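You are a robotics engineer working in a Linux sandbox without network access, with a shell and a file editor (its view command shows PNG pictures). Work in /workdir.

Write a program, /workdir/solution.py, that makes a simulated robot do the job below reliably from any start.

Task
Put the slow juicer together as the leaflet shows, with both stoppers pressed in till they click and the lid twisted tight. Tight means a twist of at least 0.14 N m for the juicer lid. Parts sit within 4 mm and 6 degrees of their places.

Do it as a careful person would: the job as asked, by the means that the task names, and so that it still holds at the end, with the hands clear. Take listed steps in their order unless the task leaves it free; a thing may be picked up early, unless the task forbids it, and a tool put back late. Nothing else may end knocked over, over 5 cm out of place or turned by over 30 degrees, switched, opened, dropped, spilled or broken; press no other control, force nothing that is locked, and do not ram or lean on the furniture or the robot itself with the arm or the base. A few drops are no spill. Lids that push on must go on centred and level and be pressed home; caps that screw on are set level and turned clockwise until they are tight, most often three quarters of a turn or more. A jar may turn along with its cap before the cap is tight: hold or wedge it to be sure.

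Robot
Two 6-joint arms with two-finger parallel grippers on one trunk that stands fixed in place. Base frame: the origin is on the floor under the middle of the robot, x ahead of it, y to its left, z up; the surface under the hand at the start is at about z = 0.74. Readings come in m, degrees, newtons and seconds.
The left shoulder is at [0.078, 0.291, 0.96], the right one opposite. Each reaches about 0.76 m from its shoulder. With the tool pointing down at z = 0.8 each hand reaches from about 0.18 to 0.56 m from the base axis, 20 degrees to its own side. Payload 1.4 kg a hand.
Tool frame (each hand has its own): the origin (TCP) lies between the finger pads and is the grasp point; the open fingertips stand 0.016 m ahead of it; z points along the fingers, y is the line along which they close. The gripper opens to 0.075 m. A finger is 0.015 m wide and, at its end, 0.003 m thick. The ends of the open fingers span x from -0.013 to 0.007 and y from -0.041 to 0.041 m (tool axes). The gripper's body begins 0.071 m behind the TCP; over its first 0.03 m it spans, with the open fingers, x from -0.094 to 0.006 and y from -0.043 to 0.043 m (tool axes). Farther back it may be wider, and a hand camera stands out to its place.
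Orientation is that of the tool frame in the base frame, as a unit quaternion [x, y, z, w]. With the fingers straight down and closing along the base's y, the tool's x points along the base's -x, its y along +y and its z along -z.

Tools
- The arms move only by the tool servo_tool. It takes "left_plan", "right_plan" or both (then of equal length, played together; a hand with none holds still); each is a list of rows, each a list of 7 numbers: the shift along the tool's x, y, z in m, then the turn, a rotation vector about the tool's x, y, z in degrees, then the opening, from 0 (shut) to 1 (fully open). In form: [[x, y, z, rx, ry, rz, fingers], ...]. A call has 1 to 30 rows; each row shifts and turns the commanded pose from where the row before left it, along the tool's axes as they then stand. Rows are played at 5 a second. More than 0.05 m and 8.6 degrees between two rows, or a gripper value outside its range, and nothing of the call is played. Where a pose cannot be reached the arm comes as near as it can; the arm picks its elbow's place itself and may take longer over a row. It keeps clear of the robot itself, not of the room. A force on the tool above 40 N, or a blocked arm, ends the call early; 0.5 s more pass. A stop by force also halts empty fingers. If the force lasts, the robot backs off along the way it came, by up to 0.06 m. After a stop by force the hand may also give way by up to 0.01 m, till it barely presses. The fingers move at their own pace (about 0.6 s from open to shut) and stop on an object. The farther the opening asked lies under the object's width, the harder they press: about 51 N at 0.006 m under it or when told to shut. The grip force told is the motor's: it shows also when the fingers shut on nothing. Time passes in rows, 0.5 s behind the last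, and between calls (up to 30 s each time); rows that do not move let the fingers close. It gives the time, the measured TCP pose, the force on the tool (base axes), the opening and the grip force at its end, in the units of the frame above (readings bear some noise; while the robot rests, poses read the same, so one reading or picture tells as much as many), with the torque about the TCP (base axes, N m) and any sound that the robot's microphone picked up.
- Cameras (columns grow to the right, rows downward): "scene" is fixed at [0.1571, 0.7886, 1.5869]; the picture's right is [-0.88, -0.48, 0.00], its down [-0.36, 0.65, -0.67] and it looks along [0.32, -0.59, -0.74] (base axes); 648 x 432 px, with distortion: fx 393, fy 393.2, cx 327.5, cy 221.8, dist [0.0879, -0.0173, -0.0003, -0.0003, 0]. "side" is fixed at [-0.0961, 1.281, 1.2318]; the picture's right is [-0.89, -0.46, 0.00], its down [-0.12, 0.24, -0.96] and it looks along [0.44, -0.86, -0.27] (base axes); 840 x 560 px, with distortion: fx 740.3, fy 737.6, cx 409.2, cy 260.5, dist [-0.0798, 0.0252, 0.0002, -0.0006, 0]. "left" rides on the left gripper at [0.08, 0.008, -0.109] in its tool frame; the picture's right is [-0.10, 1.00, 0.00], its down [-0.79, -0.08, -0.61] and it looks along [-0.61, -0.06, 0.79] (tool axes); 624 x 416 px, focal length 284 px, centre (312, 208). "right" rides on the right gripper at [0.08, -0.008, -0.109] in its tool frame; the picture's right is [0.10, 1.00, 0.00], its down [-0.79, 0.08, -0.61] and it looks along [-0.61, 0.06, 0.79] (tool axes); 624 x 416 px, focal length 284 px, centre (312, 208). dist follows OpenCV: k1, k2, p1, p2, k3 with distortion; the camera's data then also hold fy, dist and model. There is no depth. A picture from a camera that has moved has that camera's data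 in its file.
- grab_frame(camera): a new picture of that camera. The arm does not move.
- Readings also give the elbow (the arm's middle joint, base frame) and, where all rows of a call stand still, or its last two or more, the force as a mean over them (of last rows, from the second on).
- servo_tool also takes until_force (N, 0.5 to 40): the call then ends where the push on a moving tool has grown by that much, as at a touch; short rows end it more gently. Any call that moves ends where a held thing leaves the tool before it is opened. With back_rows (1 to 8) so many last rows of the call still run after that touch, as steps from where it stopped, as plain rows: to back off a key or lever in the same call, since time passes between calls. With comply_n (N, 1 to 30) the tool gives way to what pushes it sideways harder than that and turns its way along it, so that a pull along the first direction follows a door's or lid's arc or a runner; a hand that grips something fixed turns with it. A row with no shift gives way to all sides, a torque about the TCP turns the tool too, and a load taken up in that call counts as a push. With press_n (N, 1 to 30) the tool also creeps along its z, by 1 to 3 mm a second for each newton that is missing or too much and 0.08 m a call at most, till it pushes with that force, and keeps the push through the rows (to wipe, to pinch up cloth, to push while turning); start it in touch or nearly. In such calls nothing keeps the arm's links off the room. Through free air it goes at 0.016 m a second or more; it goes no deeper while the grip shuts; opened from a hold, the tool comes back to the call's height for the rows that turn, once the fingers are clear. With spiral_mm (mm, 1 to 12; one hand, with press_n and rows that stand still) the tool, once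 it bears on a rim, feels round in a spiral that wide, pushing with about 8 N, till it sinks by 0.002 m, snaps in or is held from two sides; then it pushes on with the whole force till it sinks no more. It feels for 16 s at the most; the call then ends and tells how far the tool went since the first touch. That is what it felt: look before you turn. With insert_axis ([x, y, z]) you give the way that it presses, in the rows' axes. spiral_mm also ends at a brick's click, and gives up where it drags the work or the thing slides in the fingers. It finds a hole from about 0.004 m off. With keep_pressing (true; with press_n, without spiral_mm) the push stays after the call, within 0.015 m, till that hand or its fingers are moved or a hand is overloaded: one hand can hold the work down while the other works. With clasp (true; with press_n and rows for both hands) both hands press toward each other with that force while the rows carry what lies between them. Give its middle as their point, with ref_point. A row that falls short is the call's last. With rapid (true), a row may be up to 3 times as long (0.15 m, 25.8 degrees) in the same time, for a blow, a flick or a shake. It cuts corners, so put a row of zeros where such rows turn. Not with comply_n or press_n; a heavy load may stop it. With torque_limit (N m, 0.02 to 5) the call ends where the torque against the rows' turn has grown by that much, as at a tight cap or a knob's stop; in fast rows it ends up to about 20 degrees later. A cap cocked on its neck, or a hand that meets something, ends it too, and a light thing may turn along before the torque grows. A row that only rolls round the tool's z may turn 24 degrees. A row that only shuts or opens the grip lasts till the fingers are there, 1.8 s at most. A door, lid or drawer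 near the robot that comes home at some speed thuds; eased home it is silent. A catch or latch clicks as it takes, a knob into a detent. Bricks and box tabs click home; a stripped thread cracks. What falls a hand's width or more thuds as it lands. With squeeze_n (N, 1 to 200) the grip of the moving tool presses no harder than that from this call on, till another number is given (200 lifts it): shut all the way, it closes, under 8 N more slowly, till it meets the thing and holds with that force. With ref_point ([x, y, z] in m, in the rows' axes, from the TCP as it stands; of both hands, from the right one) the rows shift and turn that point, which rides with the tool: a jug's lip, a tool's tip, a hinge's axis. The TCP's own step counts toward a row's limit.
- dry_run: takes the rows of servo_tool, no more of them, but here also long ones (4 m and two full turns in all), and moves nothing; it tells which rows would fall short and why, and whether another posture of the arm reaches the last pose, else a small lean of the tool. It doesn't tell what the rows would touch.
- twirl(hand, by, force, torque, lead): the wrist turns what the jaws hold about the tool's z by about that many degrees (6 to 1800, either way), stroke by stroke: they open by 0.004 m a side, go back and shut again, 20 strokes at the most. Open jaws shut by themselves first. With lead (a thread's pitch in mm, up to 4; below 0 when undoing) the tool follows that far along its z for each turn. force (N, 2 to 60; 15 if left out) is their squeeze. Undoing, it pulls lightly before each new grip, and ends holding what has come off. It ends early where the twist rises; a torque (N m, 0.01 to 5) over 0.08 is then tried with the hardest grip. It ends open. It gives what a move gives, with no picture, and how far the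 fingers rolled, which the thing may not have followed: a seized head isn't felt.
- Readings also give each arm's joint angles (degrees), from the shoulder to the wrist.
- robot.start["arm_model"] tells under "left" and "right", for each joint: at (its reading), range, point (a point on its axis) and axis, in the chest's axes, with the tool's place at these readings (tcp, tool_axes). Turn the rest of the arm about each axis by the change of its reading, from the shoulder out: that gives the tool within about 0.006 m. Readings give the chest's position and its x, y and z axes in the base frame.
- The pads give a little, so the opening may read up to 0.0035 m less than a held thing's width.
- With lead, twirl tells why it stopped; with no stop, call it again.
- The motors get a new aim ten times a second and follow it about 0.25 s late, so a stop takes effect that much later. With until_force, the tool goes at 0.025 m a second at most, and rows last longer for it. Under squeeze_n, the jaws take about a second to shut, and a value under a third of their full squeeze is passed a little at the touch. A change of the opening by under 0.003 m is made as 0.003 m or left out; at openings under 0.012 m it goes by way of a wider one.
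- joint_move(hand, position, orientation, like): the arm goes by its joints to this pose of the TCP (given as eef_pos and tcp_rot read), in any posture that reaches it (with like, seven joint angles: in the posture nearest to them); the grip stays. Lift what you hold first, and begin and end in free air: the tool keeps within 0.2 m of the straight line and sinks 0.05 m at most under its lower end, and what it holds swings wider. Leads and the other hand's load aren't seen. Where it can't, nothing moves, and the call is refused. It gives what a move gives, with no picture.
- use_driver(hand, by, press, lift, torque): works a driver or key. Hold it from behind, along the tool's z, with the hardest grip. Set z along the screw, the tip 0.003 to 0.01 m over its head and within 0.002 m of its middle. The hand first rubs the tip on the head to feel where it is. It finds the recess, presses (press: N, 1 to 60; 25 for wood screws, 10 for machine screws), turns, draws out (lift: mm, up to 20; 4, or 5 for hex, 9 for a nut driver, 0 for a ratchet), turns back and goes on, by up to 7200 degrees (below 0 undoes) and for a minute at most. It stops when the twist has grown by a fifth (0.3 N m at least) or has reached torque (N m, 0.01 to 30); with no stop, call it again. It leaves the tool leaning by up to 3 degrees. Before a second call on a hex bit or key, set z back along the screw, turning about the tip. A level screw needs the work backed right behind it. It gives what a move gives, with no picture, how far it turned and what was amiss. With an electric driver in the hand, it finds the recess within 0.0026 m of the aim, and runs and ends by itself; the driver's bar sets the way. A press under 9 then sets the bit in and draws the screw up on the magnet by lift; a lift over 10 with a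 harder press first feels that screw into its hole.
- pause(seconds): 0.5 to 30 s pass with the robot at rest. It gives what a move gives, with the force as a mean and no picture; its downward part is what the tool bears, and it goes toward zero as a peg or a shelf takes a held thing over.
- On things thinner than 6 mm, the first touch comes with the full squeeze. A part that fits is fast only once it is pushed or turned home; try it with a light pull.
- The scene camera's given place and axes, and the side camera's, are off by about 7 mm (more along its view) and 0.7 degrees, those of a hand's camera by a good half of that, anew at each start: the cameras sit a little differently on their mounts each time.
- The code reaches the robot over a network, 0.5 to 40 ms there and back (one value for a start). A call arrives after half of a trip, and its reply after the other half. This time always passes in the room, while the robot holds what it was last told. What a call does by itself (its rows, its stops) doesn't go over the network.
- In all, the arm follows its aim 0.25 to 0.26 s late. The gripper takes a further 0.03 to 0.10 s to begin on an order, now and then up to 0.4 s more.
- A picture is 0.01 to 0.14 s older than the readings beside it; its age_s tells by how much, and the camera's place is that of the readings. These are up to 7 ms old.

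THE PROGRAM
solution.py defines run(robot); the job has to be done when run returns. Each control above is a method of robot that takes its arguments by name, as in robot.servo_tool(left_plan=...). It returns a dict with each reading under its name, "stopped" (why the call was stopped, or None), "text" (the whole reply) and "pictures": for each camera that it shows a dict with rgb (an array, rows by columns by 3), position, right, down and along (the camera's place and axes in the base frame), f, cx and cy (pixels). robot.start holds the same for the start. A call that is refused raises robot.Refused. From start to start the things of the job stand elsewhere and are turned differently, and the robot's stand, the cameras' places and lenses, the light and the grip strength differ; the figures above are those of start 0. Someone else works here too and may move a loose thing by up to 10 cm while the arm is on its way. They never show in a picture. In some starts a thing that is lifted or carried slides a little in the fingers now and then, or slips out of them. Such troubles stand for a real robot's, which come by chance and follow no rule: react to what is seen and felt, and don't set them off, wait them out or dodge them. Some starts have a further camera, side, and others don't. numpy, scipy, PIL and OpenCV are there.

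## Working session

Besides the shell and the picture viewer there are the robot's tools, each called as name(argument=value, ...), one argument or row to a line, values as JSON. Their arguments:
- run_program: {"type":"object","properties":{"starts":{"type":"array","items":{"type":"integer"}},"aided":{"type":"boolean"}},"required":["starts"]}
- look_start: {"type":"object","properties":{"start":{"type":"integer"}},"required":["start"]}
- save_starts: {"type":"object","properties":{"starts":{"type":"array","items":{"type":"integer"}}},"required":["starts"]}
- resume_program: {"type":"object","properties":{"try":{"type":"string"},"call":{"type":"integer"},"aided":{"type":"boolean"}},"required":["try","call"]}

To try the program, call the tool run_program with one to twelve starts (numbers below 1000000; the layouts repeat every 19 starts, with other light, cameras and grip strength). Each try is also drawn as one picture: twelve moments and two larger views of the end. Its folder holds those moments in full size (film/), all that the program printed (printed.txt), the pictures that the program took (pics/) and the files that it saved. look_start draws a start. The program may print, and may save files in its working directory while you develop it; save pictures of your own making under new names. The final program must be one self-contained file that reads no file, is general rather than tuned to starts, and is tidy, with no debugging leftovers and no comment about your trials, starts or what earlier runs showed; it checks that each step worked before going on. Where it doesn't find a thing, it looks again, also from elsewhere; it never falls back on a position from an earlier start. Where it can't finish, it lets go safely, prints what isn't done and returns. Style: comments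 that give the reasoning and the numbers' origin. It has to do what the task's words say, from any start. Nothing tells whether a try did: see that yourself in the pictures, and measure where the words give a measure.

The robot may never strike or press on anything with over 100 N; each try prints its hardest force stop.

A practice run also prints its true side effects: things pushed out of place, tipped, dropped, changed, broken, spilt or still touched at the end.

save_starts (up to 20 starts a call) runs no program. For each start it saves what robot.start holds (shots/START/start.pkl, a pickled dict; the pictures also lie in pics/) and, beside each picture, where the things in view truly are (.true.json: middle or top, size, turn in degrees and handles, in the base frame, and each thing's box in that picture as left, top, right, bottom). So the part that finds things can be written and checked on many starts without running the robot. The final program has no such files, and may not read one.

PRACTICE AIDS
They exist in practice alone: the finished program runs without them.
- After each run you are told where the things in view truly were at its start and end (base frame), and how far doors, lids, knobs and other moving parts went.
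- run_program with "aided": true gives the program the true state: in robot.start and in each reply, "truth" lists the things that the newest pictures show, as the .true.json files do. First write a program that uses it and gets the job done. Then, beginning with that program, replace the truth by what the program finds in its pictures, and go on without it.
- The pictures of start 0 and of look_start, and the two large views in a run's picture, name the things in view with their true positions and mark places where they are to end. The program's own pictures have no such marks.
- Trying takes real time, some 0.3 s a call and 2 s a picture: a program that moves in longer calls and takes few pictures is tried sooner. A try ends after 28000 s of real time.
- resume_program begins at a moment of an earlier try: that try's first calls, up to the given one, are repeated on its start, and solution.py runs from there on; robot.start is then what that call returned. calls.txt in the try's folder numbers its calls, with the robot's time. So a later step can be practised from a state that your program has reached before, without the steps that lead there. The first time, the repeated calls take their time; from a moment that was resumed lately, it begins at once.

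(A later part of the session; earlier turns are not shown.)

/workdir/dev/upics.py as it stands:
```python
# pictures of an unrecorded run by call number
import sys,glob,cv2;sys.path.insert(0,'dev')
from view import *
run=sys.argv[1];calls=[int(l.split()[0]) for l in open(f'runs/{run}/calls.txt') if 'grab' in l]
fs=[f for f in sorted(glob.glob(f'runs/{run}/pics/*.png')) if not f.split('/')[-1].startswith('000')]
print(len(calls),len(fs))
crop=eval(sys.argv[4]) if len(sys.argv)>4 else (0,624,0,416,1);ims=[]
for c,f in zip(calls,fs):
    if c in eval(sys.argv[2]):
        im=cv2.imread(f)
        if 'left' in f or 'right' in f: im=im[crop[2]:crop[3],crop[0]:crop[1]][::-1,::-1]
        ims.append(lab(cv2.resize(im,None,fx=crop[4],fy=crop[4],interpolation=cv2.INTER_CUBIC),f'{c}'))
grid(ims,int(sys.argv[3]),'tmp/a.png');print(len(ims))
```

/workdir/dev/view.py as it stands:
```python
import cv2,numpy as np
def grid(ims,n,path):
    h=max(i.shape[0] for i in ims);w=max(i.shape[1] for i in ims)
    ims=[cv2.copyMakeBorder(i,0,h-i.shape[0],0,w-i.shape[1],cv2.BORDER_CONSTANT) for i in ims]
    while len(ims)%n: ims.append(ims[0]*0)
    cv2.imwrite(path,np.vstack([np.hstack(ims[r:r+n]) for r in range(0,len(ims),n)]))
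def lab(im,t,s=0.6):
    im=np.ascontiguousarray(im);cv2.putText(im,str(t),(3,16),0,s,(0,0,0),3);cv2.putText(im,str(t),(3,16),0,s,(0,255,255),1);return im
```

```bash
cd /workdir && cat src/e_xfind.py src/b_shapes.py
```

```text
# ---------------------------------------------------------------------------
# Finding a thing anywhere on the table.
# ---------------------------------------------------------------------------

WHOLE_TABLE = np.array([(0.1, -0.75), (0.95, 0.75)])  # a little more than the arms can reach


def explained(world, view, paints=range(len(PAINT))):
    """The pixels that show the robot, or a known thing in one of these paints."""
    size, rows, columns = 4, *view.covered.shape
    pixels = np.stack(np.meshgrid(np.arange(1.5, columns, size), np.arange(1.5, rows, size)), -1)
    rays = unit(np.dstack([(pixels - view.centre) / view.f, np.ones(pixels.shape[:2])]))
    depth, paint, *_ = cast_scene(world.scene(view), rays.reshape(-1, 3)).T
    known = (np.isfinite(depth) & np.isin(paint, paints)).reshape(rays.shape[:2])
    known = cv2.resize(known.astype(np.uint8), (columns, rows), interpolation=cv2.INTER_NEAREST)
    return cv2.dilate(known | view.covered | view.own_hand, np.ones((5, 5), np.uint8)) > 0


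def unexplained(world, view):
    """The picture's colours and edge strength where it shows nothing known, and an image that is 1 there."""
    free = np.float32(~explained(world, view))
    edge = sum(np.sum(slope ** 2, 2) for slope in view.slope(1.0))
    edge /= edge + 9 * np.median(edge)  # half strength at three times the picture's grain
    return np.dstack([view.colour, edge]) * free[..., None], free


def expected(shape, pose, points, eyes, blur):
    """What the eyes would see toward these points, on average, if the shape stood at that pose."""
    total = 0
    for eye in apply(inv(pose), eyes):
        rays = unit(apply(inv(pose), points.reshape(-1, 3)) - eye)
        rims, _, paints = shape.outline(eye, blur)
        off = np.full(len(rays), np.inf)
        if CLEAR in paints:
            off = cKDTree(unit(rims[paints == CLEAR] - eye)).query(rays)[0] * norm(eye)
        total += np.c_[PAINT[shape.cast(eye, rays)[:, 1].astype(int)], np.exp(-0.5 * (off / blur) ** 2)]
    return (total / len(eyes)).astype(np.float32).reshape(*points.shape[:-1], 4)


def candidates(world, shape, views, area, stance, yaws, count):
    """The likeliest poses of a thing on the table, each with a vote from 0 to 1.

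    All pictures are laid onto a few level planes and averaged. What truly is there stays sharp in that
    average and the rest smears out, so it can be matched with the same average made from the shape."""
    body = apply(stance, shape.skin)
    radius = norm(body[:, :2], axis=1).max()
    cell = np.clip(radius / 12, 2.5 * MM, 10 * MM)
    levels = np.linspace(2 * MM, min(body[:, Z].max() - 1 * MM, 0.085), 4)
    reach = int(radius / cell) + 4

    def planes(xs, ys):
        return np.stack(np.meshgrid(levels, xs, ys, indexing="ij"), -1)[..., [1, 2, 0]]

    places = planes(*(np.arange(low - reach * cell, high + reach * cell, cell) for low, high in area.T))
    places = (places + [0, 0, TABLE]).astype(np.float32)
    total, weight, eyes = 0, 0, []
    for view in views:
        camera = world.camera(view)
        eyes.append(camera[:3, 3] - [*area.mean(0), TABLE])
        pixels = view.pixels(apply(inv(camera).astype(np.float32), places)).reshape(-1, places.shape[2], 2)
        features, free = unexplained(world, view)
        total, weight = total + view.at(features, pixels), weight + view.at(free, pixels)
    # One picture's worth of bare table goes in too, so that a place seen by few counts for less.
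    seen = ((total + 0.5 * np.float32([*PAINT[GREY], 0.2])) / (weight[..., None] + 0.5)).reshape(*places.shape[:-1], 4)
    # Shadows make brightness less sure than colour, most of all for a white thing. Clear plastic shows by its edges.
    paints = {cone[5] for cone in shape.cones}
    gains, channels = np.float32([0.3 if WHITE in paints else 0.6, 1, 1, 0.12]), 4 if CLEAR in paints else 3
    seen, window, votes = (seen * gains)[..., :channels], planes(*[np.arange(-reach, reach + 1) * cell] * 2), []
    for yaw in yaws:
        pose = turn(Z, yaw) @ stance
        model = (expected(shape, pose, window, np.array(eyes[::len(eyes) // 5 + 1]), cell) * gains)[..., :channels]
        near = shape.distance(apply(inv(pose), window.reshape(-1, 3))).reshape(window.shape[:-1]) < 4 * cell
        alike = apart = 0
        for plane, pattern, mask in zip(seen, model, near.any(0, keepdims=True).astype(np.float32).repeat(4, 0)):
            pattern = (pattern - np.average(pattern.reshape(-1, channels), 0, mask.ravel())) * mask[..., None]
            alike += sum(cv2.filter2D(plane[..., k], -1, pattern[..., k]) for k in range(channels))
            apart += (np.sum(pattern ** 2) + cv2.filter2D(np.sum(plane ** 2, 2), -1, mask)
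                      - np.sum(cv2.filter2D(plane, -1, mask) ** 2, 2) / mask.sum())
        votes.append(2 * alike / apart)
    yaws, votes = yaws[np.argmax(votes, 0)], np.max(votes, 0)
    found, spots = [], places[0, ..., :2]
    votes[np.any((spots < area[0]) | (spots > area[1]), -1)] = -1
    for _ in range(count):
        best = np.unravel_index(votes.argmax(), votes.shape)
        found.append((votes[best], shift(*spots[best], TABLE) @ turn(Z, yaws[best]) @ stance))
        votes[norm(spots - spots[best], axis=-1) < max(0.6 * radius, 0.02)] = -1
    return found


def likeness(world, view, paint):
    """How much each pixel looks like that paint, from 0 to 1."""
    def hue(colour):
        return np.concatenate([0.12 * np.log(colour[..., :1] + 0.05), colour[..., 1:] / (colour[..., :1] + 0.1)], -1)

    seen = hue(cv2.GaussianBlur(view.colour, (0, 0), 1)) - hue(PAINT[GREY])
    wanted = hue(PAINT[paint]) - hue(PAINT[GREY])
    if paint == BLACK:
        share = seen @ wanted / (wanted @ wanted) - 3 * norm(seen[..., 1:], axis=2)
    else:  # against the surroundings, as the table mirrors more colour than clear plastic has
        coarse = cv2.medianBlur(cv2.resize(seen.astype(np.float32), (16, 11), interpolation=cv2.INTER_AREA), 5)
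        share = (seen - cv2.resize(coarse, seen.shape[1::-1]))[..., 1:] @ wanted[1:] / (wanted[1:] @ wanted[1:])
    share = np.clip(2 * share - 0.5, 0, 1)
    # A known thing may hide the part, and one of a similar paint tells nothing either way.
    similar = explained(world, view, (RED, BROWN, BLACK, MESH) if paint == BLACK else (RED, BROWN, ORANGE))
    return np.float32(np.select([similar, explained(world, view)], [0.3 + 0.2 * share, 0.3 + 0.7 * share], share))


def by_colour(part, views, area):
    """Poses, turned any way, in which a part of one colour lies within patches of that colour in all pictures."""
    shape, random, middle = part.shape, np.random.default_rng(0), part.shape.ball()[0]
    maps = [(view, inv(part.world.camera(view)), likeness(part.world, view, shape.cones[0][5])) for view in views]
    skin = random.permutation(shape.skin)[:100] - middle

    def cover(points):
        return np.mean([view.at(image, view.pixels(apply(eye, points)), 0.3).mean(1) for view, eye, image in maps], 0)

    def above_table(poses):
        return raised(poses, np.maximum(TABLE - apply(poses, skin)[..., Z].min(1), 0))

    # It may lie on the table or on top of another thing.
    spots = np.stack(np.meshgrid(*(np.arange(*span, 0.01) for span in area.T), TABLE), -1).reshape(-1, 3)
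    overhead = np.array([*area.mean(0), 10])
    depth = part.world.depth(overhead, spots, part)
    hit = np.isfinite(depth)
    spots = np.vstack([spots, overhead + unit(spots[hit] - overhead) * depth[hit, None]]) + middle
    spot = spots[cover(spots[:, None] + 0.6 * skin[:20]).argmax()]
    # Many random turns each climb to their own best, in ever smaller steps; the worst drop out on the way.
    poses = above_table(shift(*spot) @ nudge(np.c_[np.zeros((60, 3)), Rotation.random(60, 0).as_rotvec()]))
    for scale in 0.8 ** np.arange(14):
        steps = scale * random.normal(size=(40, 6)) * np.repeat([0.3 * shape.radius, 15 * DEG], 3)
        steps[0] = 0
        tried = above_table((poses[:, None] @ nudge(steps)).reshape(-1, 4, 4))
        votes = cover(apply(tried, skin))
        best = votes.reshape(-1, len(steps)).argmax(1) + len(steps) * np.arange(len(poses))
        best = best[np.argsort(-votes[best])[:-3]]
        poses = tried[best]
    return [(vote, pose @ shift(*-middle)) for k, (vote, pose) in enumerate(zip(votes[best], poses))
            if np.all(poses[:k, :3, Z] @ pose[:3, Z] < np.cos(30 * DEG))]


def likely_poses(part, views, area, fallen=False, count=5):
    """The best candidates for a part that stands or, if it may have fallen, lies or leans in any way."""
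    def best(options):
        # The seal is the same either way up, so its top is taken to be the side that faces up and toward the robot.
        options = [(vote, pose) for vote, pose in options
                   if part.name != "seal" or pose[:3, Z] @ ([0, 0, 2] - pose[:3, 3]) > 0]
        options.sort(key=lambda option: -option[0])
        return [option for option in options[:count] if option[0] > 0.93 ** count * options[0][0]]

    world, shape = part.world, part.shape
    options = best(candidates(world, shape, views, area, shape.stance, shape.yaws, count))
    if fallen:
        options += best(chain(*(candidates(world, shape, views, area, stance, np.arange(0, 360, 15) * DEG, count)
                                for stance in shape.falls)))
        if not shape.boxes and len({cone[5] for cone in shape.cones}) == 1:
            options += best(by_colour(part, views, area))
    return sorted(options, key=lambda option: -option[0])


def lettering(world, views, side):
    """How bright the tray is where PULP and JUICE would be printed if they were on this side."""
    x, y = np.meshgrid(np.r_[-116:-80:4, 82:118:4], side * np.arange(42, 54, 3))
    points, light = np.c_[x.ravel(), y.ravel(), np.full(x.size, 10)] * MM, []
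    for view in views:
        seen = apply(inv(world.camera(view)) @ world.base.pose(), points)
        free = view.shows(seen) & (cast_scene(world.scene(view), unit(seen))[:, 0] > norm(seen, axis=1) - 5 * MM)
        light += list(view.at(view.colour, view.pixels(seen))[free, 0])
    return np.median(light) if light else 0


def find(part, views, options, needed):
    """Tries each (vote, pose) by fitting the part's edges there in all pictures, and keeps the best."""
    world, part.known, last = part.world, False, part.pose()
    before, matches = (world.state, world.covariance, part.rest, part.parent, part.play), []
    for vote, pose in options:
        # The nearest pictures go first. The base has to start with the room cameras, as the arms still err.
        if part is not world.base:
            views = sorted(views, key=lambda view: norm(world.camera(view)[:3, 3] - pose[:3, 3]))
        standing = norm(pose[Z, :3] - part.shape.stance[Z, :3]) < 0.6 * DEG and abs(pose[Z, 3] - TABLE) < 0.6 * MM
        across = 3 + 0.06 * part.shape.radius / MM
        # Off the table top the lean is in doubt. A poor first picture can mislead a wide search, so a narrow one too.
        doubts = [spread(across, 0.15, 0.15, 8)] if standing else [spread(across, across, lean, 8) for lean in (1, 8)]
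        play = STANDING if standing else LYING
        for doubt, yaw in product(doubts, (0, np.pi) if part.name == "bowl" else (0,)):
            world.state, world.covariance = (np.copy(array) for array in before[:2])
            part.put(pose @ turn(Z, yaw), doubt, play=play)
            fits = [world.fit_part(view, part) for view in views]
            support = np.sqrt([fit.support for fit in fits])
            quality = support @ [fit.quality for fit in fits] / (support.sum() + 5)
            if quality > needed:
                matches.append((quality + 0.3 * vote, (world.state, world.covariance, part.rest, None, play)))
    _, best = max([(0, before), *matches], key=lambda match: match[0])
    world.state, world.covariance, part.rest, part.parent, part.play = best
    part.known = bool(matches)
    if part.known and part is world.base:
        # Its two ends look alike. At first the lettering tells them apart, later the way it stood before.
        if world.table is None:
            wrong_way = lettering(world, views, 1) > lettering(world, views, -1)
        else:
            wrong_way = part.pose()[:, X] @ last[:, X] < 0
        if wrong_way:
            part.put(part.pose() @ turn(Z, np.pi), STANDING)
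    return part.known

# ---------------------------------------------------------------------------
# Shapes. They serve to predict edges in a picture and to keep clear of things.
# ---------------------------------------------------------------------------

# Brightness and two colour differences, so that a coloured edge stands out from a shadow's.
OPPONENT = np.array([[1 / 3, 1 / 3, 1 / 3], [0.7, -0.7, 0], [0.35, 0.35, -0.7]])
# The paints as the cameras show them (red, green, blue) where the table reads 0.5.
GREY, BLACK, RED, ORANGE, GREEN, WHITE, BROWN, MESH, STEEL, CLEAR = range(10)
PAINT = np.array([(.5, .5, .5), (.2, .2, .2), (.58, .14, .14), (.85, .5, .14), (.22, .55, .24),
                  (.82, .82, .79), (.42, .25, .14), (.42, .43, .45), (.4, .4, .4), (.5, .53, .52)]) @ OPPONENT.T


class Shape:
    """Turned surfaces and boxes, given in mm from the middle of the thing's foot."""
    CELL = 0.5 * MM
    FAR = 0.1  # distances are worked out up to this far

    def __init__(self, lean=0, yaws=(0,), margin=0):
        self.cones, self.boxes, self.notches, self.fields = [], [], [], {}
        self.radius = self.height = 0.0
        self.stance = turn(X, -lean * DEG)  # how it stands on the table
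        self.yaws = np.array(yaws) * DEG  # the turns at which it looks different
        self.margin = margin * MM  # how much farther the arms, but for their cameras, keep off it

    def lathe(self, paint, *profile, x=0, sharp=True):
        """Turns a line of (radius, height) points about an upright axis. Only sharp ones give edges."""
        points = np.array(profile) * MM
        self.cones += [(x * MM, *a, *b, paint, sharp) for a, b in zip(points, points[1:])]
        self.radius = max(self.radius, abs(x) * MM + points[:, 0].max())
        self.height = max(self.height, points[:, 1].max())
        return self

    def box(self, paint, *spans):
        corners = np.sort(np.transpose(spans), 0) * MM
        self.boxes.append((corners, paint))
        self.radius = max(self.radius, norm(abs(corners[:, :2]).max(0)))
        self.height = max(self.height, corners[1, 2])
        return self

    def notch(self, *spans):
        self.notches.append(np.sort(np.transpose(spans), 0) * MM)
        return self

    def in_notch(self, points):
        inside = np.zeros(len(points), bool)
        for low, high in self.notches:
            inside |= np.all((points > low) & (points < high), -1)
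        return inside

    def ball(self):
        return np.array([0, 0, self.height / 2]), np.hypot(self.radius, self.height / 2)

    @cached_property
    def skin(self):
        """Points about a centimetre apart on all turned surfaces and box edges."""
        points = [self.outline(np.array([1.0, 0, 0]), 0.01)[0]]
        for x, r0, z0, r1, z1, _, sharp in self.cones:
            for r, z in np.linspace((r0, z0), (r1, z1), int(abs(z1 - z0) / 0.015) + 2)[1:-1 if sharp else None]:
                angle = np.arange(0, 2 * np.pi, 0.012 / max(r, MM))
                points.append(np.c_[x + r * np.cos(angle), r * np.sin(angle), np.full(len(angle), z)])
        return np.vstack(points)

    @cached_property
    def corners(self):
        bounds = np.array([self.skin.min(0) - self.margin, self.skin.max(0) + self.margin])
        return np.array([bounds[pick, range(3)] for pick in np.ndindex(2, 2, 2)])

    @cached_property
    def falls(self):
        """Its other ways to lie on the table: on each side of its outline that has its middle over it."""
        profile = np.array([cone[1:5] for cone in self.cones if cone[0] == 0]).reshape(-1, 2)
        hull, middle, poses = footprint(np.r_[profile, profile * [-1, 1]])[:, 0], self.skin.mean(0), []
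        for a, b in zip(hull, np.roll(hull, -1, 0)):
            along = unit(b - a)
            if a[0] > 0 and b[1] > 0 and -3 * MM < (middle[1:] - a) @ along < norm(b - a) + 3 * MM:
                pose = turn(X, -np.arctan2(along[1], along[0]))
                pose = shift(0, -apply(pose, middle)[Y], -apply(pose, (0, *a))[Z]) @ pose
                poses += [pose @ turn(Z, roll) for roll in (self.yaws[::2] if along[1] else [0])]
        return [pose for pose in poses if apply(pose, self.skin)[:, Z].min() > -2 * MM]

    def cast(self, eye, rays):
        """Depth, paint, upward share of the normal and face number of each ray's first opaque hit."""
        hits = np.tile([np.inf, GREY, 0, -1], (len(rays), 1))

        def take(depth, valid, paint, upward, face):
            i = np.flatnonzero(valid & (depth > 0) & (depth < hits[:, 0]))
            if self.notches:
                i = i[~self.in_notch(eye + rays[i] * depth[i, None])]
            for column, value in enumerate((depth, paint, upward, face)):
                hits[i, column] = value[i] if np.ndim(value) else value

        dx, dy, dz = rays.T
        with np.errstate(all="ignore"):
            for face, (x, r0, z0, r1, z1, paint, _) in enumerate(self.cones):
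                ex, ey = eye[0] - x, eye[1]
                if paint == CLEAR:
                    continue
                if z0 == z1:
                    t = (z0 - eye[2]) / dz
                    r = np.hypot(ex + t * dx, ey + t * dy)
                    take(t, (r - r0) * (r - r1) <= 0, paint, np.sign(eye[2] - z0), face)
                    continue
                slope = (r1 - r0) / (z1 - z0)
                r_eye, dr = r0 + slope * (eye[2] - z0), slope * dz
                a, b = dx * dx + dy * dy - dr * dr, ex * dx + ey * dy - r_eye * dr
                root = np.sqrt(b * b - a * (ex * ex + ey * ey - r_eye * r_eye))
                for sign in (-1, 1):
                    t = (sign * root - b) / a
                    z = eye[2] + t * dz
                    take(t, (z - z0) * (z - z1) <= 0, paint, sign * slope / np.hypot(1, slope), face)
            for k, (corners, paint) in enumerate(self.boxes):
                t = (corners[:, None] - eye) / rays
                enter, axis = t.min(0).max(1), t.min(0).argmax(1)
                take(enter, enter < t.max(0).min(1), paint, -np.sign(dz) * (axis == Z), 100 + 3 * k + axis)
        return hits

    def outline(self, eye, spacing):
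        """Points, tangents and paints along all rims, box edges and the sides as seen from the eye."""
        pieces, rims = [], {}

        def line(a, b, paint):
            n = int(np.ceil(norm(b - a) / spacing))
            points = a + np.outer((np.arange(n) + 0.5) / n, b - a)
            pieces.append(np.c_[points, np.tile([*unit(b - a), paint], (n, 1))])

        for x, r0, z0, r1, z1, paint, sharp in self.cones:
            if not sharp:
                continue
            rims.setdefault((x, r0, z0), paint)
            rims.setdefault((x, r1, z1), paint)
            if z0 != z1:
                cosine = (r0 + (r1 - r0) / (z1 - z0) * (eye[2] - z0)) / np.hypot(eye[0] - x, eye[1])
                for sign in (-1, 1) if abs(cosine) < 0.95 else ():
                    angle = np.arctan2(eye[1], eye[0] - x) + sign * np.arccos(cosine)
                    out = np.array([np.cos(angle), np.sin(angle), 0])
                    line([x, 0, z0] + r0 * out, [x, 0, z1] + r1 * out, paint)
        for (x, r, z), paint in rims.items():
            angle = np.linspace(0, 2 * np.pi, int(np.ceil(2 * np.pi * r / spacing)), endpoint=False)
            c, s, one = np.cos(angle), np.sin(angle), np.ones_like(angle)
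            pieces.append(np.c_[x + r * c, r * s, z * one, -s, c, 0 * one, paint * one])
        for corners, paint in self.boxes:
            for pick in np.ndindex(2, 2, 2):
                for axis in np.flatnonzero(np.array(pick) == 0):
                    start = corners[pick, range(3)]
                    line(start, np.where(np.arange(3) == axis, corners[1], start), paint)
        table = np.vstack(pieces)
        table = table[~self.in_notch(table[:, :3])]
        return table[:, :3], table[:, 3:6], table[:, 6].astype(int)

    def distance(self, points):
        """How far the points are from the surface; turned surfaces are looked up by radius and height."""
        if self.cones and not self.fields:
            size = ((np.array([self.height + 2 * self.FAR, self.radius + self.FAR])) / self.CELL).astype(int)
            for axis in {cone[0] for cone in self.cones}:
                drawing = np.ones(size, np.uint8)
                for _, *ends, _, _ in (cone for cone in self.cones if cone[0] == axis):
                    cells = np.round((np.reshape(ends, (2, 2)) + [0, self.FAR]) / self.CELL).astype(int)
                    cv2.line(drawing, *map(tuple, cells.tolist()), 0)
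                drawing = cv2.morphologyEx(drawing, cv2.MORPH_OPEN, np.ones((9, 9)))  # fills the walls
                self.fields[axis] = cv2.distanceTransform(drawing, cv2.DIST_L2, 5) * self.CELL
        nearest = np.full(len(points), self.FAR + self.margin)
        for axis, field in self.fields.items():
            row = np.clip((points[:, 2] + self.FAR) / self.CELL + 0.5, 0, field.shape[0] - 1)
            column = np.minimum(np.hypot(points[:, 0] - axis, points[:, 1]) / self.CELL + 0.5, field.shape[1] - 1)
            nearest = np.minimum(nearest, field[row.astype(int), column.astype(int)])
        for (low, high), _ in self.boxes:
            nearest = np.minimum(nearest, norm(points - np.clip(points, low, high), axis=1))
        return nearest


def make_shapes():
    """The parts' sizes, from fitting these very shapes to close pictures of them from all sides."""
    def cup(paint):
        return (Shape().lathe(paint, (25.1, 0), (28.5, 85), (25.45, 85))
                .lathe(paint, (25.45, 85), (22.5, 3), (0, 3), sharp=False))

    # On base and bowl, -x is the pulp side with the wide spout and +x the juice side.
    base = (Shape(yaws=range(0, 180, 10)).box(BLACK, (-134, 134), (-68.8, 68.8), (0, 9.9))
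            .lathe(RED, (59.7, 9.9), (59.7, 116.2))
            .lathe(BLACK, (59.7, 116.2), (59.7, 131.9), (55.5, 131.9), (55.5, 125), (6.9, 125))
            .lathe(STEEL, (6.9, 125), (6.9, 135.2), (5.2, 135.2), (5.2, 157), (0, 157)))
    bowl = (Shape(yaws=range(0, 180, 10)).lathe(CLEAR, (54, 0), (54, 58), (51.2, 58))
            .lathe(CLEAR, (51.2, 58), (51.2, 3), (9, 3), sharp=False))
    cage = (Shape(yaws=range(0, 180, 20)).lathe(WHITE, (49.3, 53), (49.3, 66), (45.3, 66), (45.3, 53), (49.3, 53))
            .lathe(WHITE, (49.4, 0), (49.4, 7.8), (44.3, 7.8), (44.3, 0), (49.4, 0)))
    for side, spout in ((-1, 16.7), (1, 11.6)):
        base.lathe(BLACK, (31.4, 9.9), (31.4, 15.9), (27.4, 15.9), (27.4, 9.9), x=98.6 * side)
        base.notch((40 * side, 70 * side), (-spout - 2.5, spout + 2.5), (125.3, 140))
        bowl.box(BLACK, (53 * side, 99.4 * side), (-spout, spout), (0, 18.9))
        bowl.lathe(BLACK, (11.9, 18.9), (11.9, 27.3), (8.1, 27.3), (8.1, 18.9), x=79.9 * side)
        cage.box(WHITE, (45.2 * side, 48.3 * side), (-3.9, 3.9), (7.8, 53))
        cage.box(ORANGE, (-3.9, 3.9), (45.2 * side, 48.3 * side), (7.8, 53))
    return {
        "base": base, "bowl": bowl, "cage": cage, "pulp cup": cup(BLACK), "juice cup": cup(CLEAR),
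        "sieve": (Shape().lathe(MESH, (18.3, 0), (20.6, 13.8))
                  .lathe(GREEN, (20.6, 13.8), (29, 13.8), (29, 25), (25.2, 25), (20.5, 13.9))
                  .lathe(MESH, (20.5, 13.9), (17.3, 1), (0, 1), sharp=False)),
        "seal": Shape().lathe(ORANGE, (13.9, 0), (13.9, 7.6), (7.7, 7.6), (7.7, 0)),
        "screen": (Shape().lathe(BLACK, (29.4, 0), (29.4, 5)).lathe(MESH, (29.4, 5), (42.9, 63.9))
                   .lathe(BLACK, (42.9, 63.9), (43, 78), (39.3, 78))
                   .lathe(BLACK, (39.3, 78), (39.3, 63.9), (27.4, 5), (16, 5), sharp=False)),
        "auger": (Shape().lathe(BROWN, (20.8, 0), (20.8, 5))
                  .lathe(BROWN, (20.8, 5), (29, 45), (27, 54), (8.8, 68), sharp=False)
                  .lathe(BROWN, (8.8, 68), (8.8, 86), (7, 88), (0, 88))),
        "stopper": Shape().lathe(ORANGE, (7, 0), (7, 6.3), (11.5, 6.3), (11.5, 18.3), (10.45, 20), (0, 20)),
        "lid": (Shape().lathe(BLACK, (58, 0), (58, 12.7), (54.1, 12.7), (54.1, 0))
                .lathe(CLEAR, (50.7, 12.7), (50.7, 39.7), (21.2, 57.8), (21.2, 105), (18, 105))),
        "hopper": (Shape().lathe(RED, (25, 0), (25, 15.4), (42.3, 33.3), (42.3, 44), (38.6, 44))
                   .lathe(RED, (38.6, 44), (38.6, 35), (19, 15.4), (19, 0), sharp=False)),
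        "pusher": Shape().lathe(BLACK, (16.6, 0), (16.6, 52), (21.9, 52), (21.9, 55.5), (11.8, 55.5),
                                (11.8, 91.2), (8.9, 96), (0, 96)),
        # The leaflet leans back and faces the robot. Its black panel tells it from the walls.
        "leaflet": (Shape(lean=30, yaws=range(-130, -49, 5)).box(WHITE, (-210, 210), (0, 4), (4, 306))
                    .box(BLACK, (87, 195), (-0.5, 0), (23, 80)).box(RED, (123, 159), (-1, 0), (34, 70))
                    .box(BLACK, (-5, 42), (-0.5, 0), (24, 62)).box(RED, (-176, -146), (-0.5, 0), (48, 70))),
        # The robot's own slab and mast, measured in the room cameras' pictures, from table height.
        # The arm's own guard halts it about 2 cm before them.
        "stand": (Shape(margin=20).box(BLACK, (-85, 155), (-435, 435), (58, 130))
                  .box(BLACK, (-85, -15), (-35, 35), (130, 900))),
    }


SHAPES = make_shapes()


# A way to hold a part, in mm: the width between the pads, the height of the fingertips' lowest point, the radius of
# the wall that is pinched (0: across the whole part) and how far the pads go past the part's middle.
Hold = namedtuple("Hold", "width lowest wall past", defaults=(0, 0))
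# Of several holds the first is the surest; the later ones are for the end of the reach or for tight places.
CUP_HOLDS = [Hold(56.5, 63), Hold(3, 70, wall=26.8), Hold(56.5, 70, past=-4), Hold(3, 76.5, wall=26.8),
             Hold(56.5, 77, past=-3)]
SIEVE_HOLDS = [Hold(57.6, 15), Hold(57.6, 15.5, past=-4)]
BOWL_HOLDS = [Hold(3, 39, wall=52.6), Hold(3, 44, wall=52.6, past=-4), Hold(3, 48, wall=52.6, past=-4)]
SEAL_HOLDS = [Hold(24.5, 1, past=1), Hold(24.5, 2.5, past=2)]
RING_HOLDS = [Hold(4, 11.5, wall=29.4)]  # the low rings on the base's tray
STOPPER_HOLDS = [Hold(23.4, 9.5), Hold(23.4, 10.5, past=4)]  # 3 mm over the collar, which would take the push

# One step of the leaflet, in mm. The part ends on a support, at (x, z) in that one's axes. On its way down it has
# to be over everything at "over" and centred at "entry" above that seat; at "rest" it stops unless it is pushed or
# turned. Its turn on the seat counts up to "period" degrees. The squeeze is in N.
Step = namedtuple("Step", "support x z over entry rest period squeeze holds")
STEPS = {
    "pulp cup": Step("base", -98.6, 12, 4, 4, 0, 10, 20, CUP_HOLDS),
    "juice cup": Step("base", 98.6, 12, 4, 4, 0, 10, 20, CUP_HOLDS),
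    "sieve": Step("juice cup", 0, 71.2, 14, 2, 0, 10, 20, SIEVE_HOLDS),
    "bowl": Step("base", 0, 125, 32, 32, 0, 360, 40, BOWL_HOLDS),
    "seal": Step("base", 0, 129, 55, 29, 23, 10, 3, SEAL_HOLDS),  # more squeeze would press it oval
    "cage": Step("bowl", 0, 4, 55, 55, 0, 180, 30, [Hold(4, 56.5, wall=47.3)]),
    "screen": Step("bowl", 0, 4, 66, 29, 0, 10, 30, [Hold(3.7, 69.5, wall=41.1)]),  # the fingers open over the cage
    "auger": Step("base", 0, 137, 70, 21, 15, 10, 40, [Hold(17.6, 71)]),
    "pulp stopper": Step("bowl", -79.9, 21.3, 6.3, 6.3, 2, 10, 40, STOPPER_HOLDS),
    "juice stopper": Step("bowl", 79.9, 21.3, 6.3, 6.3, 2, 10, 40, STOPPER_HOLDS),
    "lid": Step("bowl", 0, 50, 50, 20, 4, 10, 30, [Hold(42.4, 78)]),
    "hopper": Step("lid", 0, 90, 15, 15, 0, 10, 30, [Hold(3.7, 34.5, wall=40.4)]),
    "pusher": Step("hopper", 0, -34, 78, 49, 0, 10, 30, [Hold(23.6, 76)]),
}
# A part that has fallen over may also be taken by its body or its foot.
FALLEN_HOLDS = {"auger": [Hold(55, 32)], "pusher": [Hold(33.2, 25)], "hopper": [Hold(50, 1)],
                "cage": [Hold(5, -5, wall=46.9)],
                **dict.fromkeys(("pulp cup", "juice cup"), [Hold(54, 40), Hold(52, 16)])}
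TWISTED = ("auger", "lid")
# Half way home and leaning by less than so many degrees, these can't simply be lifted off again.
STICKING = {"seal": 20, "lid": 6}
```

```bash
cd /workdir && grep -n "" runs/072_start241/calls.txt | sed -n 160,226p | awk '{printf "%s %s %s; ", $1,$2,substr($4,1,1)}'; echo; python3 dev/upics.py 072_start241 "range(186,234)" 4 "(0,624,0,416,0.6)"
```

```text
160:160 230.3 g; 161:161 231.7 s; 162:162 232.8 s; 163:163 232.8 g; 164:164 234.2 s; 165:165 234.9 s; 166:166 236.4 s; 167:167 236.4 g; 168:168 242.2 s; 169:169 246.7 s; 170:170 246.8 g; 171:171 246.8 g; 172:172 246.9 g; 173:173 248.5 s; 174:174 248.5 g; 175:175 249.8 s; 176:176 250.9 s; 177:177 250.9 g; 178:178 252.1 s; 179:179 254.1 s; 180:180 255.8 s; 181:181 255.8 g; 182:182 260.5 s; 183:183 260.5 g; 184:184 260.7 g; 185:185 260.7 g; 186:186 262.2 s; 187:187 263.4 s; 188:188 263.4 g; 189:189 264.7 s; 190:190 265.8 s; 191:191 266.9 s; 192:192 266.9 g; 193:193 268.2 s; 194:194 269.2 s; 195:195 270.7 s; 196:196 270.7 g; 197:197 275.1 s; 198:198 275.1 g; 199:199 275.2 g; 200:200 275.2 g; 201:201 276.9 s; 202:202 276.9 g; 203:203 278.1 s; 204:204 279.3 s; 205:205 279.3 g; 206:206 280.5 s; 207:207 282.3 s; 208:208 283.9 s; 209:209 283.9 g; 210:210 287.2 s; 211:211 288.1 s; 212:212 289.9 s; 213:213 289.9 g; 214:214 293.1 s; 215:215 293.1 g; 216:216 297.3 s; 217:217 297.3 g; 218:218 303.5 s; 219:219 303.5 g; 220:220 303.7 g; 221:221 303.7 g; 222:222 310.8 s; 223:223 310.8 g; 224:224 314.5 s; 225:225 314.5 g; 226:226 334.1 g; 
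130 130
25
```

View /workdir/tmp/a.png

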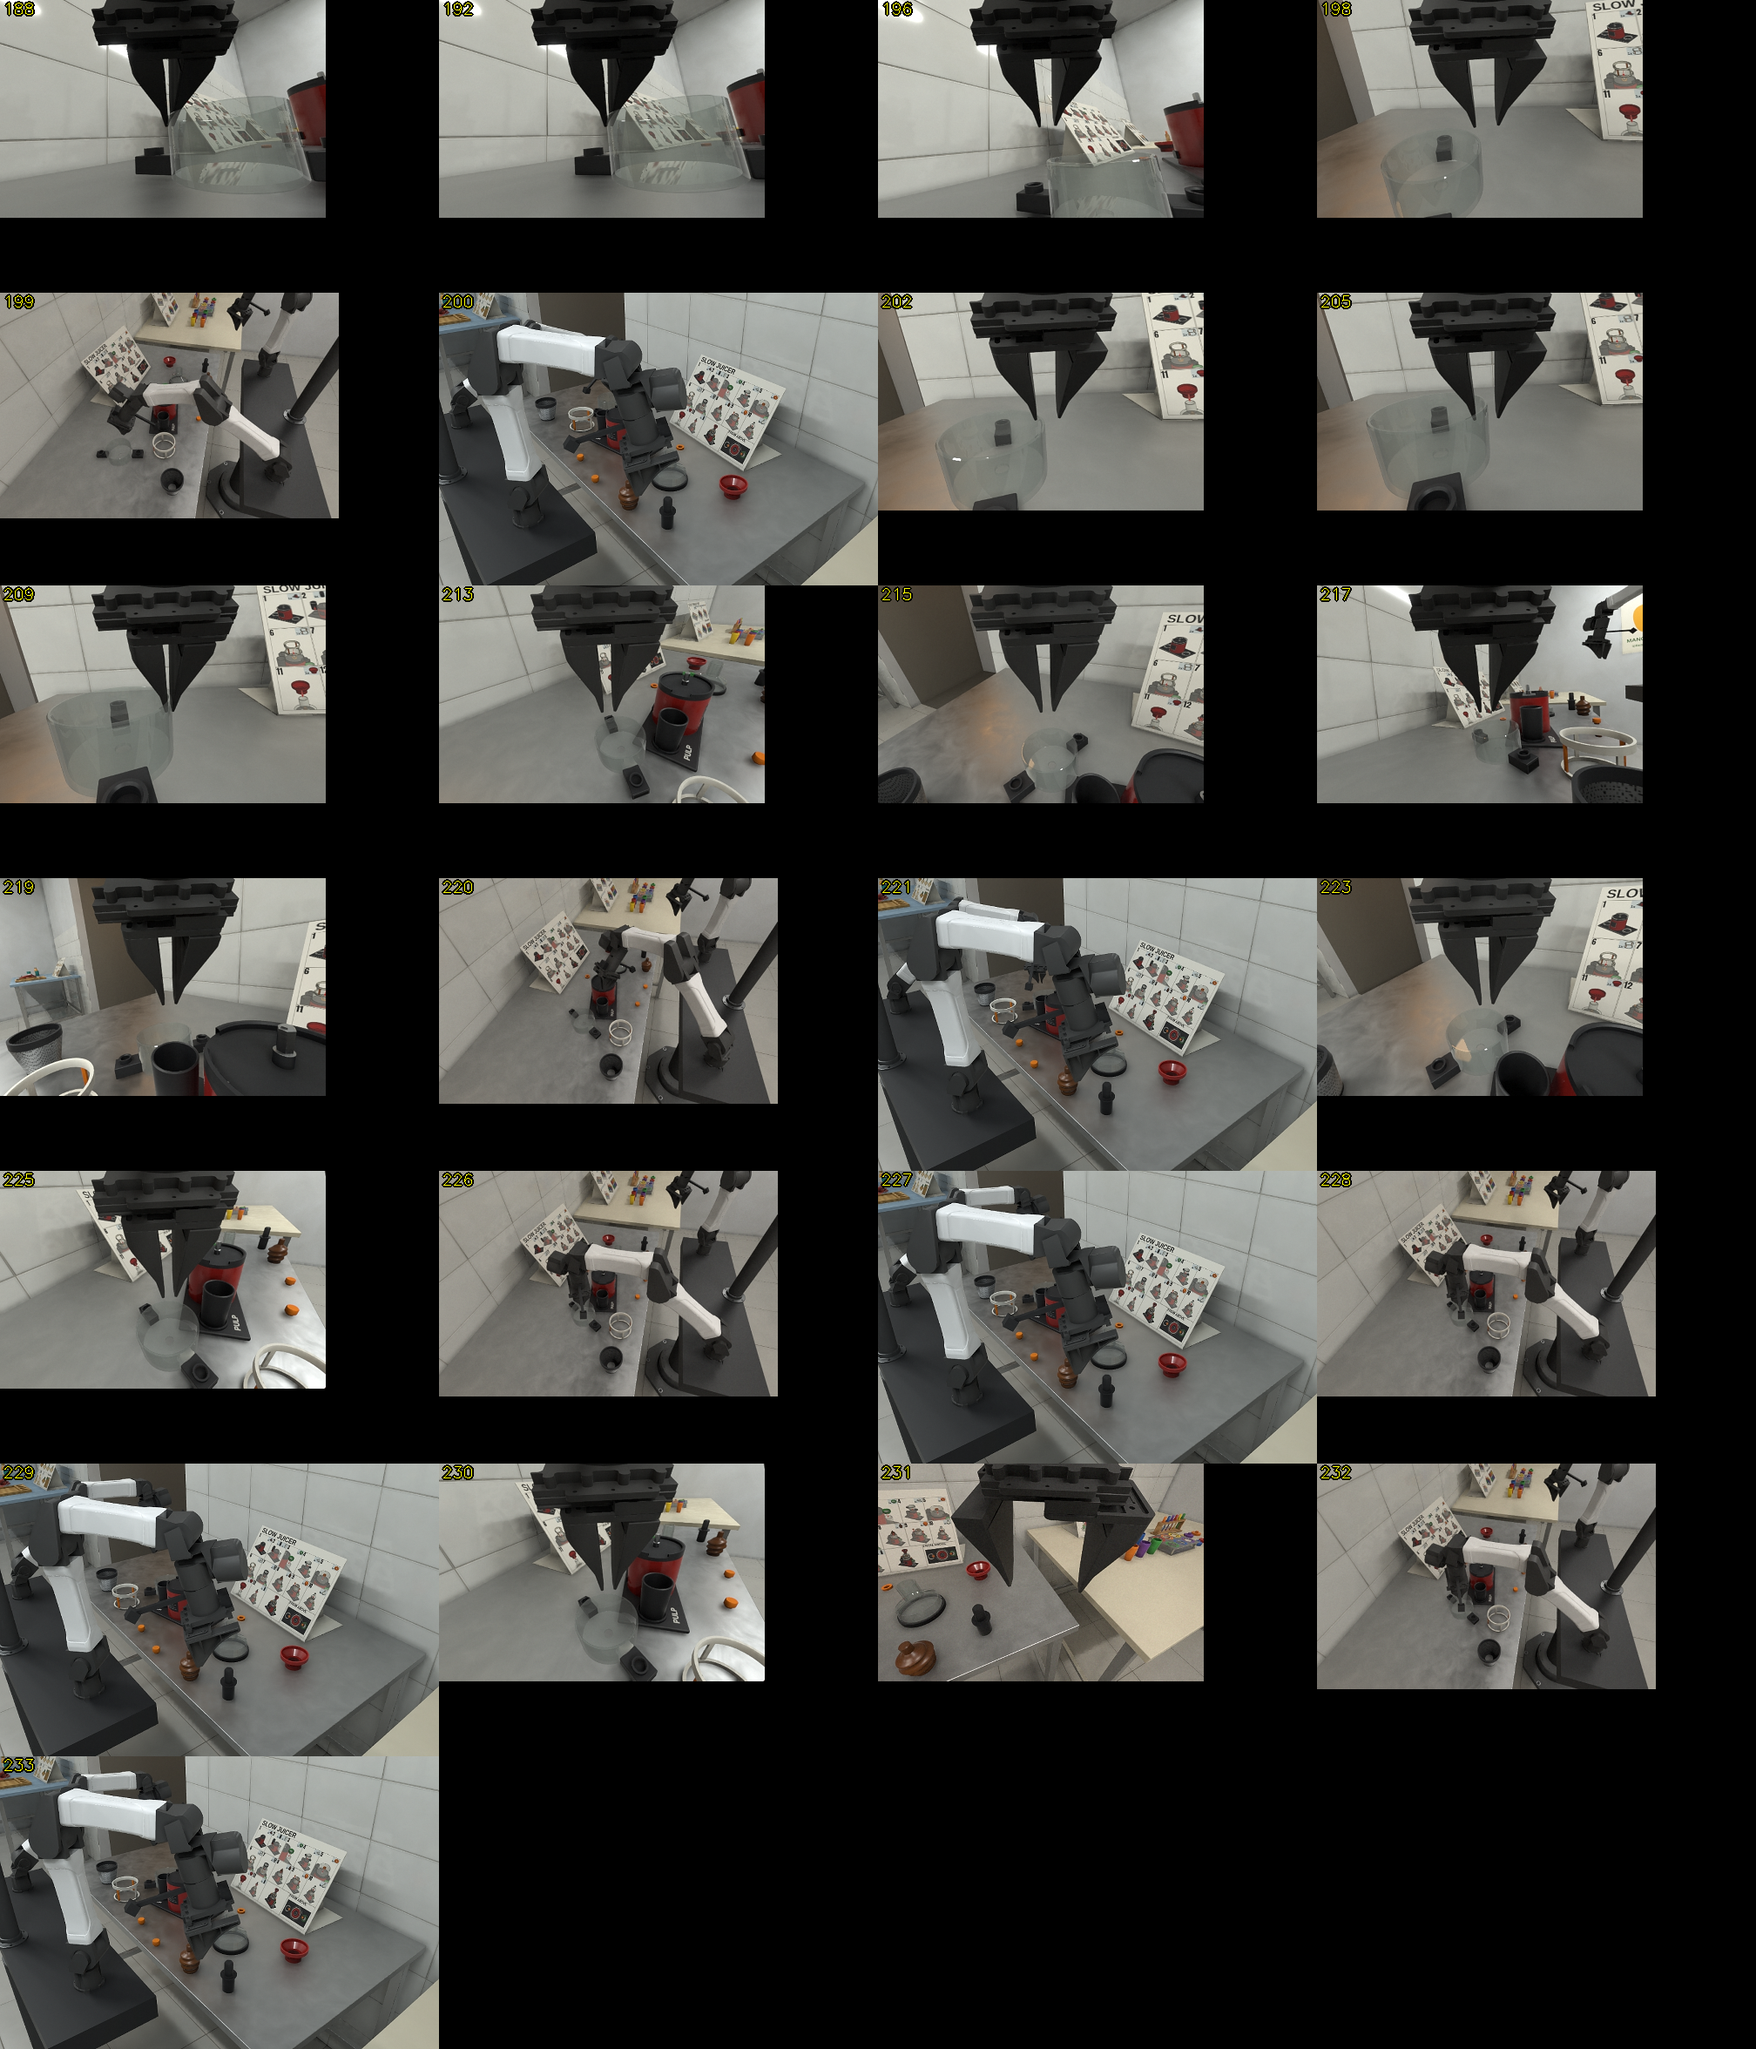

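```bash
cd /workdir && ls -t dev | head -50 | tr '\n' ' '; echo; cat dev/build.py; cat src/e_world.py
```

```text
t80.py lidx.py t79.py t75.py t78.py t77.py t76.py t74.py t73.py t72.py t71.py endcheck.py t70.py t69.py t68.py t50.py t67.py t66.py t65.py t64.py t63.py upics.py t62.py trace.py t60.py t48.py exp15.py t61.py t59.py t58.py replay.py t57.py t56.py t55.py t54.py t53.py t52.py t51.py exp14.py t49.py build.py t47.py t46.py t45.py exp13.py t44.py t43.py t42.py t41.py t40.py 
import sys,glob
def source(tail=None):
    s=''.join(open(f).read() for f in sorted(glob.glob('/workdir/src/?_*.py')))
    for t in (tail or []):
        if '@' in t:
            import pickle,zlib,base64
            r,n=t.split('@');d=pickle.load(open(f'/workdir/runs/{r}/log.pkl','rb'));n=int(n);m=d['marks'][n];m['call']=n
            last=[e[2] for e in d['log'][:n] if 'left_eef_pos' in e[2]]
            m['start']={**d['start'],**(last[-1] if last else {}),'pictures':{k:None for k in d['start']['pictures']}};m['truth']=m['start'].get('truth')
            s+='\nMARK=%r\n'%base64.b64encode(zlib.compress(pickle.dumps(m)))
        else: s+='\n'+open(f'/workdir/dev/{t}.py').read()
    return s
def load(*tail):
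    import types
    import os;t='/workdir/tmp/sol%d.tmp'%os.getpid();open(t,'w').write(source(tail));os.replace(t,'/workdir/tmp/sol.py');sys.path.insert(0,'/workdir/tmp');import sol;return sol
if __name__=='__main__':
    open('/workdir/solution.py','w').write(source(sys.argv[1:]).rstrip()+'\n');print(len(source(sys.argv[1:]).splitlines()),'lines')

# ---------------------------------------------------------------------------
# What is known: one Kalman filter over the errors of arms and cameras and the poses of all parts.
# ---------------------------------------------------------------------------

STANDING, LYING = spread(1, 0.15, 0.15, 1), spread(1, 1, 1, 1)  # doubt about a part upright on the table, and otherwise


class Part:
    """A thing whose pose is reckoned from the table, from the hand that holds it, or from the base."""

    def __init__(self, world, name):
        self.world, self.name = world, name
        self.shape = SHAPES["stopper" if "stopper" in name else name]
        self.state = world.enlarge(np.zeros(6), STANDING)
        self.known, self.parent, self.rest, self.play = False, None, np.eye(4), STANDING
        self.failures, self.turned, self.done = 0, 0.0, False
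        self.missed = 0  # pictures in a row that should have shown it and didn't
        self.hard_to_see = name == "leaflet"  # then such misses aren't worth a search
        self.step = STEPS.get(name)

    def pose(self, state=None):
        own = self.rest @ nudge((self.world.state if state is None else state)[..., self.state])
        return own if self.parent is None else self.parent.pose(state) @ own

    def squash(self):
        """The rubber seal goes oval between the fingers. Taken for round, it would seem 2 mm farther off."""
        if self.name != "seal" or self.parent not in self.world.arms:
            return np.eye(3)
        closing, width = (inv(self.pose()) @ self.parent.pose())[:3, Y], self.parent.gap + 0.4 * MM  # the pads give
        return np.eye(3) - (1 - width / (2 * self.shape.radius)) * np.outer(closing, closing)

    def put(self, pose, doubt, parent=None, play=None):
        """Starts afresh from this pose. Play is how far the part may have shifted between two looks."""
        self.known, self.parent, self.missed = True, parent, 0
        self.rest = pose if parent is None else inv(parent.pose()) @ pose
        self.play = doubt if play is None else play
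        self.world.forget(self.state, 0, doubt)
        self.world.state[self.state] = 0


class World:
    # The share of a shape's edges that a picture has to confirm, and what it may where the thing isn't.
    GOOD, GOOD_IN_SHADE, BARE = 0.33, 0.52, 0.22

    def __init__(self, robot):
        self.robot, self.state, self.covariance = robot, np.zeros(0), np.zeros((0, 0))
        self.arms = [Hand(self, "left"), Hand(self, "right")]
        self.room_cameras = {name: self.enlarge(np.zeros(6), spread(7, 12, 0.7, 0.7))
                             for name in ("scene", "side") if name in robot.start["pictures"]}
        self.parts = {name: Part(self, name) for name in ["base", "leaflet", *STEPS]}
        self.base = self.parts["base"]
        self.fixtures = [(SHAPES["stand"], shift(z=TABLE))]
        self.table = None  # an outline within which there surely is table
        self.reserved = []  # outlines on the table that have to stay free
        self.clicks = 0

    def enlarge(self, mean, doubt):
        start = len(self.state)
        self.state = np.r_[self.state, mean]
        self.covariance = np.pad(self.covariance, (0, len(mean)))
        self.covariance[start:, start:] = np.diag(doubt ** 2)
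        return np.arange(start, len(self.state))

    def forget(self, indices, keep, doubt):
        """Scales what is known about these states and adds new doubt."""
        self.covariance[indices] *= keep
        self.covariance[:, indices] *= keep
        self.covariance[indices, indices] += doubt ** 2

    def shake(self):
        """Work on the juicer shifts the parts in it, which have a millimetre or two of play."""
        for part in self.parts.values():
            self.forget(part.state, 1, part.done * spread(0.8, 0, 0, 0.8))

    def follow(self, arm, q):
        """An arm's local error fades as its joints move; 10 degrees is a guess at how fast."""
        keep, local = np.exp(-norm(q - arm.q_seen) / (10 * DEG)), arm.state[Arm.LOCAL]
        self.state[local] *= keep
        self.forget(local, keep, Arm.SPREAD[Arm.LOCAL] * np.sqrt(1 - keep ** 2))
        arm.q_seen = q

    def known_parts(self):
        return [part for part in self.parts.values() if part.known]

    def things(self, *without):
        return self.fixtures + [(part.shape, part.pose()) for part in self.known_parts() if part not in without]

    def depth(self, point, targets, without):
        """How far it is from a point, toward each target, to the first thing but this one."""
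        scene = [(shape, shift(*-point) @ pose) for shape, pose in self.things(without)]
        return cast_scene(scene, unit(targets - point))[:, 0]

    def hidden(self, point, eyes, part):
        """For each eye, whether other things hide this point of the part. A shaft within it doesn't count."""
        depth = self.depth(point, eyes, part)
        return (depth > 15 * MM) & (depth < norm(eyes - point, axis=1))

    def view(self, camera, picture=None):
        view = View(picture or self.robot.grab_frame(camera=camera)["pictures"][camera])
        view.name, view.arm = camera, next((arm for arm in self.arms if arm.name == camera), None)
        if view.arm:
            view.q, view.gap = view.arm.q, view.arm.gap
            view.cover_hand(view.arm.mount @ nudge(self.state[view.arm.state[Arm.MOUNT]]), view.gap)
        for arm in self.arms:
            places, radii = arm.balls(arm.q)
            count = len(LINK_BALLS) if arm is view.arm else len(radii)
            view.cover_balls(apply(inv(self.camera(view)), places[:count]), radii[:count])
        return view

    def camera(self, view, state=None):
        state = self.state if state is None else state
        if view.arm is None:
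            return view.given @ nudge(state[..., self.room_cameras[view.name]])
        return view.arm.true_links(view.q, state)[-1] @ view.arm.mount @ nudge(state[..., view.arm.state[Arm.MOUNT]])

    def linearise(self, pose_for):
        """A pose that depends on the state, and its step per change of the state."""
        poses = pose_for(self.state + 1e-6 * np.eye(len(self.state) + 1, len(self.state), -1))
        return poses[0], step_between(poses[0], poses[1:]).T / 1e-6

    def absorb(self, pose_for, fit, gate=np.inf):
        """Kalman update with a fitted pose, twice over as the first errors are large. False if it jars."""
        before = self.state
        for _ in range(2):
            pose, rates = self.linearise(pose_for)
            surprise = step_between(pose, fit.pose) + fit.step + rates @ (self.state - before)
            weight = inv(rates @ self.covariance @ rates.T + fit.noise)
            if surprise @ weight @ surprise > gate:
                self.state = before
                return False
            gain = self.covariance @ rates.T @ weight
            self.state = before + gain @ surprise
        self.covariance -= gain @ rates @ self.covariance
        self.covariance = (self.covariance + self.covariance.T) / 2
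        return True

    def scene(self, view, without=None):
        to_camera = inv(self.camera(view))
        return [(shape, to_camera @ pose) for shape, pose in self.things(without)]

    def fit_fingers(self, view):
        def pose_for(state):
            return inv(view.arm.mount @ nudge(state[..., view.arm.state[Arm.MOUNT]]))

        pose, rates = self.linearise(pose_for)
        fit = Fit(lambda at, _: Edges.of_fingers(view, at, view.gap), pose, rates @ self.covariance @ rates.T)
        if fit.quality > self.GOOD:
            self.absorb(pose_for, fit, 30)
        return fit

    def fit_part(self, view, part, loose=0, shaded=False):
        """Looks for a part near where it is thought to be; it may have shifted by loose times its play.

        In deep shade the paints can't be trusted, and any edge has to do."""
        def pose_for(state):
            return inv(self.camera(view, state)) @ part.pose(state)

        def edges_at(pose, spacing):
            return Edges.of_shape(view, part.shape, part.squash(), pose, others, spacing, shaded)

        if view.arm:
            self.follow(view.arm, view.q)
        others = self.scene(view, part)
        pose, rates = self.linearise(pose_for)
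        doubt = rates @ self.covariance @ rates.T + np.diag((spread(0.3, 0.3, 0.3, 0.3) + loose * part.play) ** 2)
        fit = Fit(edges_at, pose, doubt)
        # In a wide search a few edge points match something by chance, so they have to match all the better.
        chance = 3 / max(fit.support, 1) if loose > 1 else 0
        fit.good = fit.quality > (self.GOOD_IN_SHADE if shaded else self.GOOD) + chance
        if fit.good and not self.absorb(pose_for, fit, 25):
            fit.good = False
            if loose:
                self.forget(part.state, 1, loose * part.play)
                fit.good = self.absorb(pose_for, fit, 40)
        return fit

    def fit_base(self, view):
        """Now and then a stretched arm lies a centimetre beside its readings, and nothing fits in its picture.

        The base is bold enough to be found all the same, and so puts the arm right. It may have been nudged, too."""
        fit = self.fit_part(view, self.base)
        if view.arm and fit.support > 100 and fit.quality < (self.GOOD + self.BARE) / 2:
            covariance = self.covariance.copy()
            self.forget(view.arm.state[Arm.LOCAL], 1, spread(4, 4, 0.7, 0.7))
            self.forget(self.base.state, 1, STANDING)
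            fit = self.fit_part(view, self.base)
            if not fit.good:
                self.covariance = covariance
        return fit

    def study(self, view, watched=None):
        """Updates everything from one picture, the largest landmarks first. Returns the watched part's fit."""
        to_camera = inv(self.camera(view))

        def size(part):
            middle, radius = part.shape.ball()
            middle = apply(to_camera @ part.pose(), middle)
            off_axis = np.arccos(unit(middle)[Z]) - np.arcsin(min(radius / norm(middle), 1))
            return radius / norm(middle) * (off_axis < 50 * DEG) * (0.3 if part.name in FAINT else 1)

        for part in sorted(self.known_parts(), key=size, reverse=True):
            if part is not watched and size(part) > (0.02 if view.arm else 0):
                fit = self.fit_base(view) if part is self.base else self.fit_part(view, part)
                if fit.support > (25 if view.arm else 8):
                    part.missed = 0 if fit.good else part.missed + (fit.quality < self.BARE)
        fit = None
        for loose, shaded in ((1, False), (3, False), (0, True)) if watched else ():
            fit = self.fit_part(view, watched, loose, shaded)
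            if fit.good:
                watched.missed = 0
                break
        return fit


FAINT = ("juice cup", "bowl", "leaflet")  # poor landmarks: clear, or only roughly measured
```

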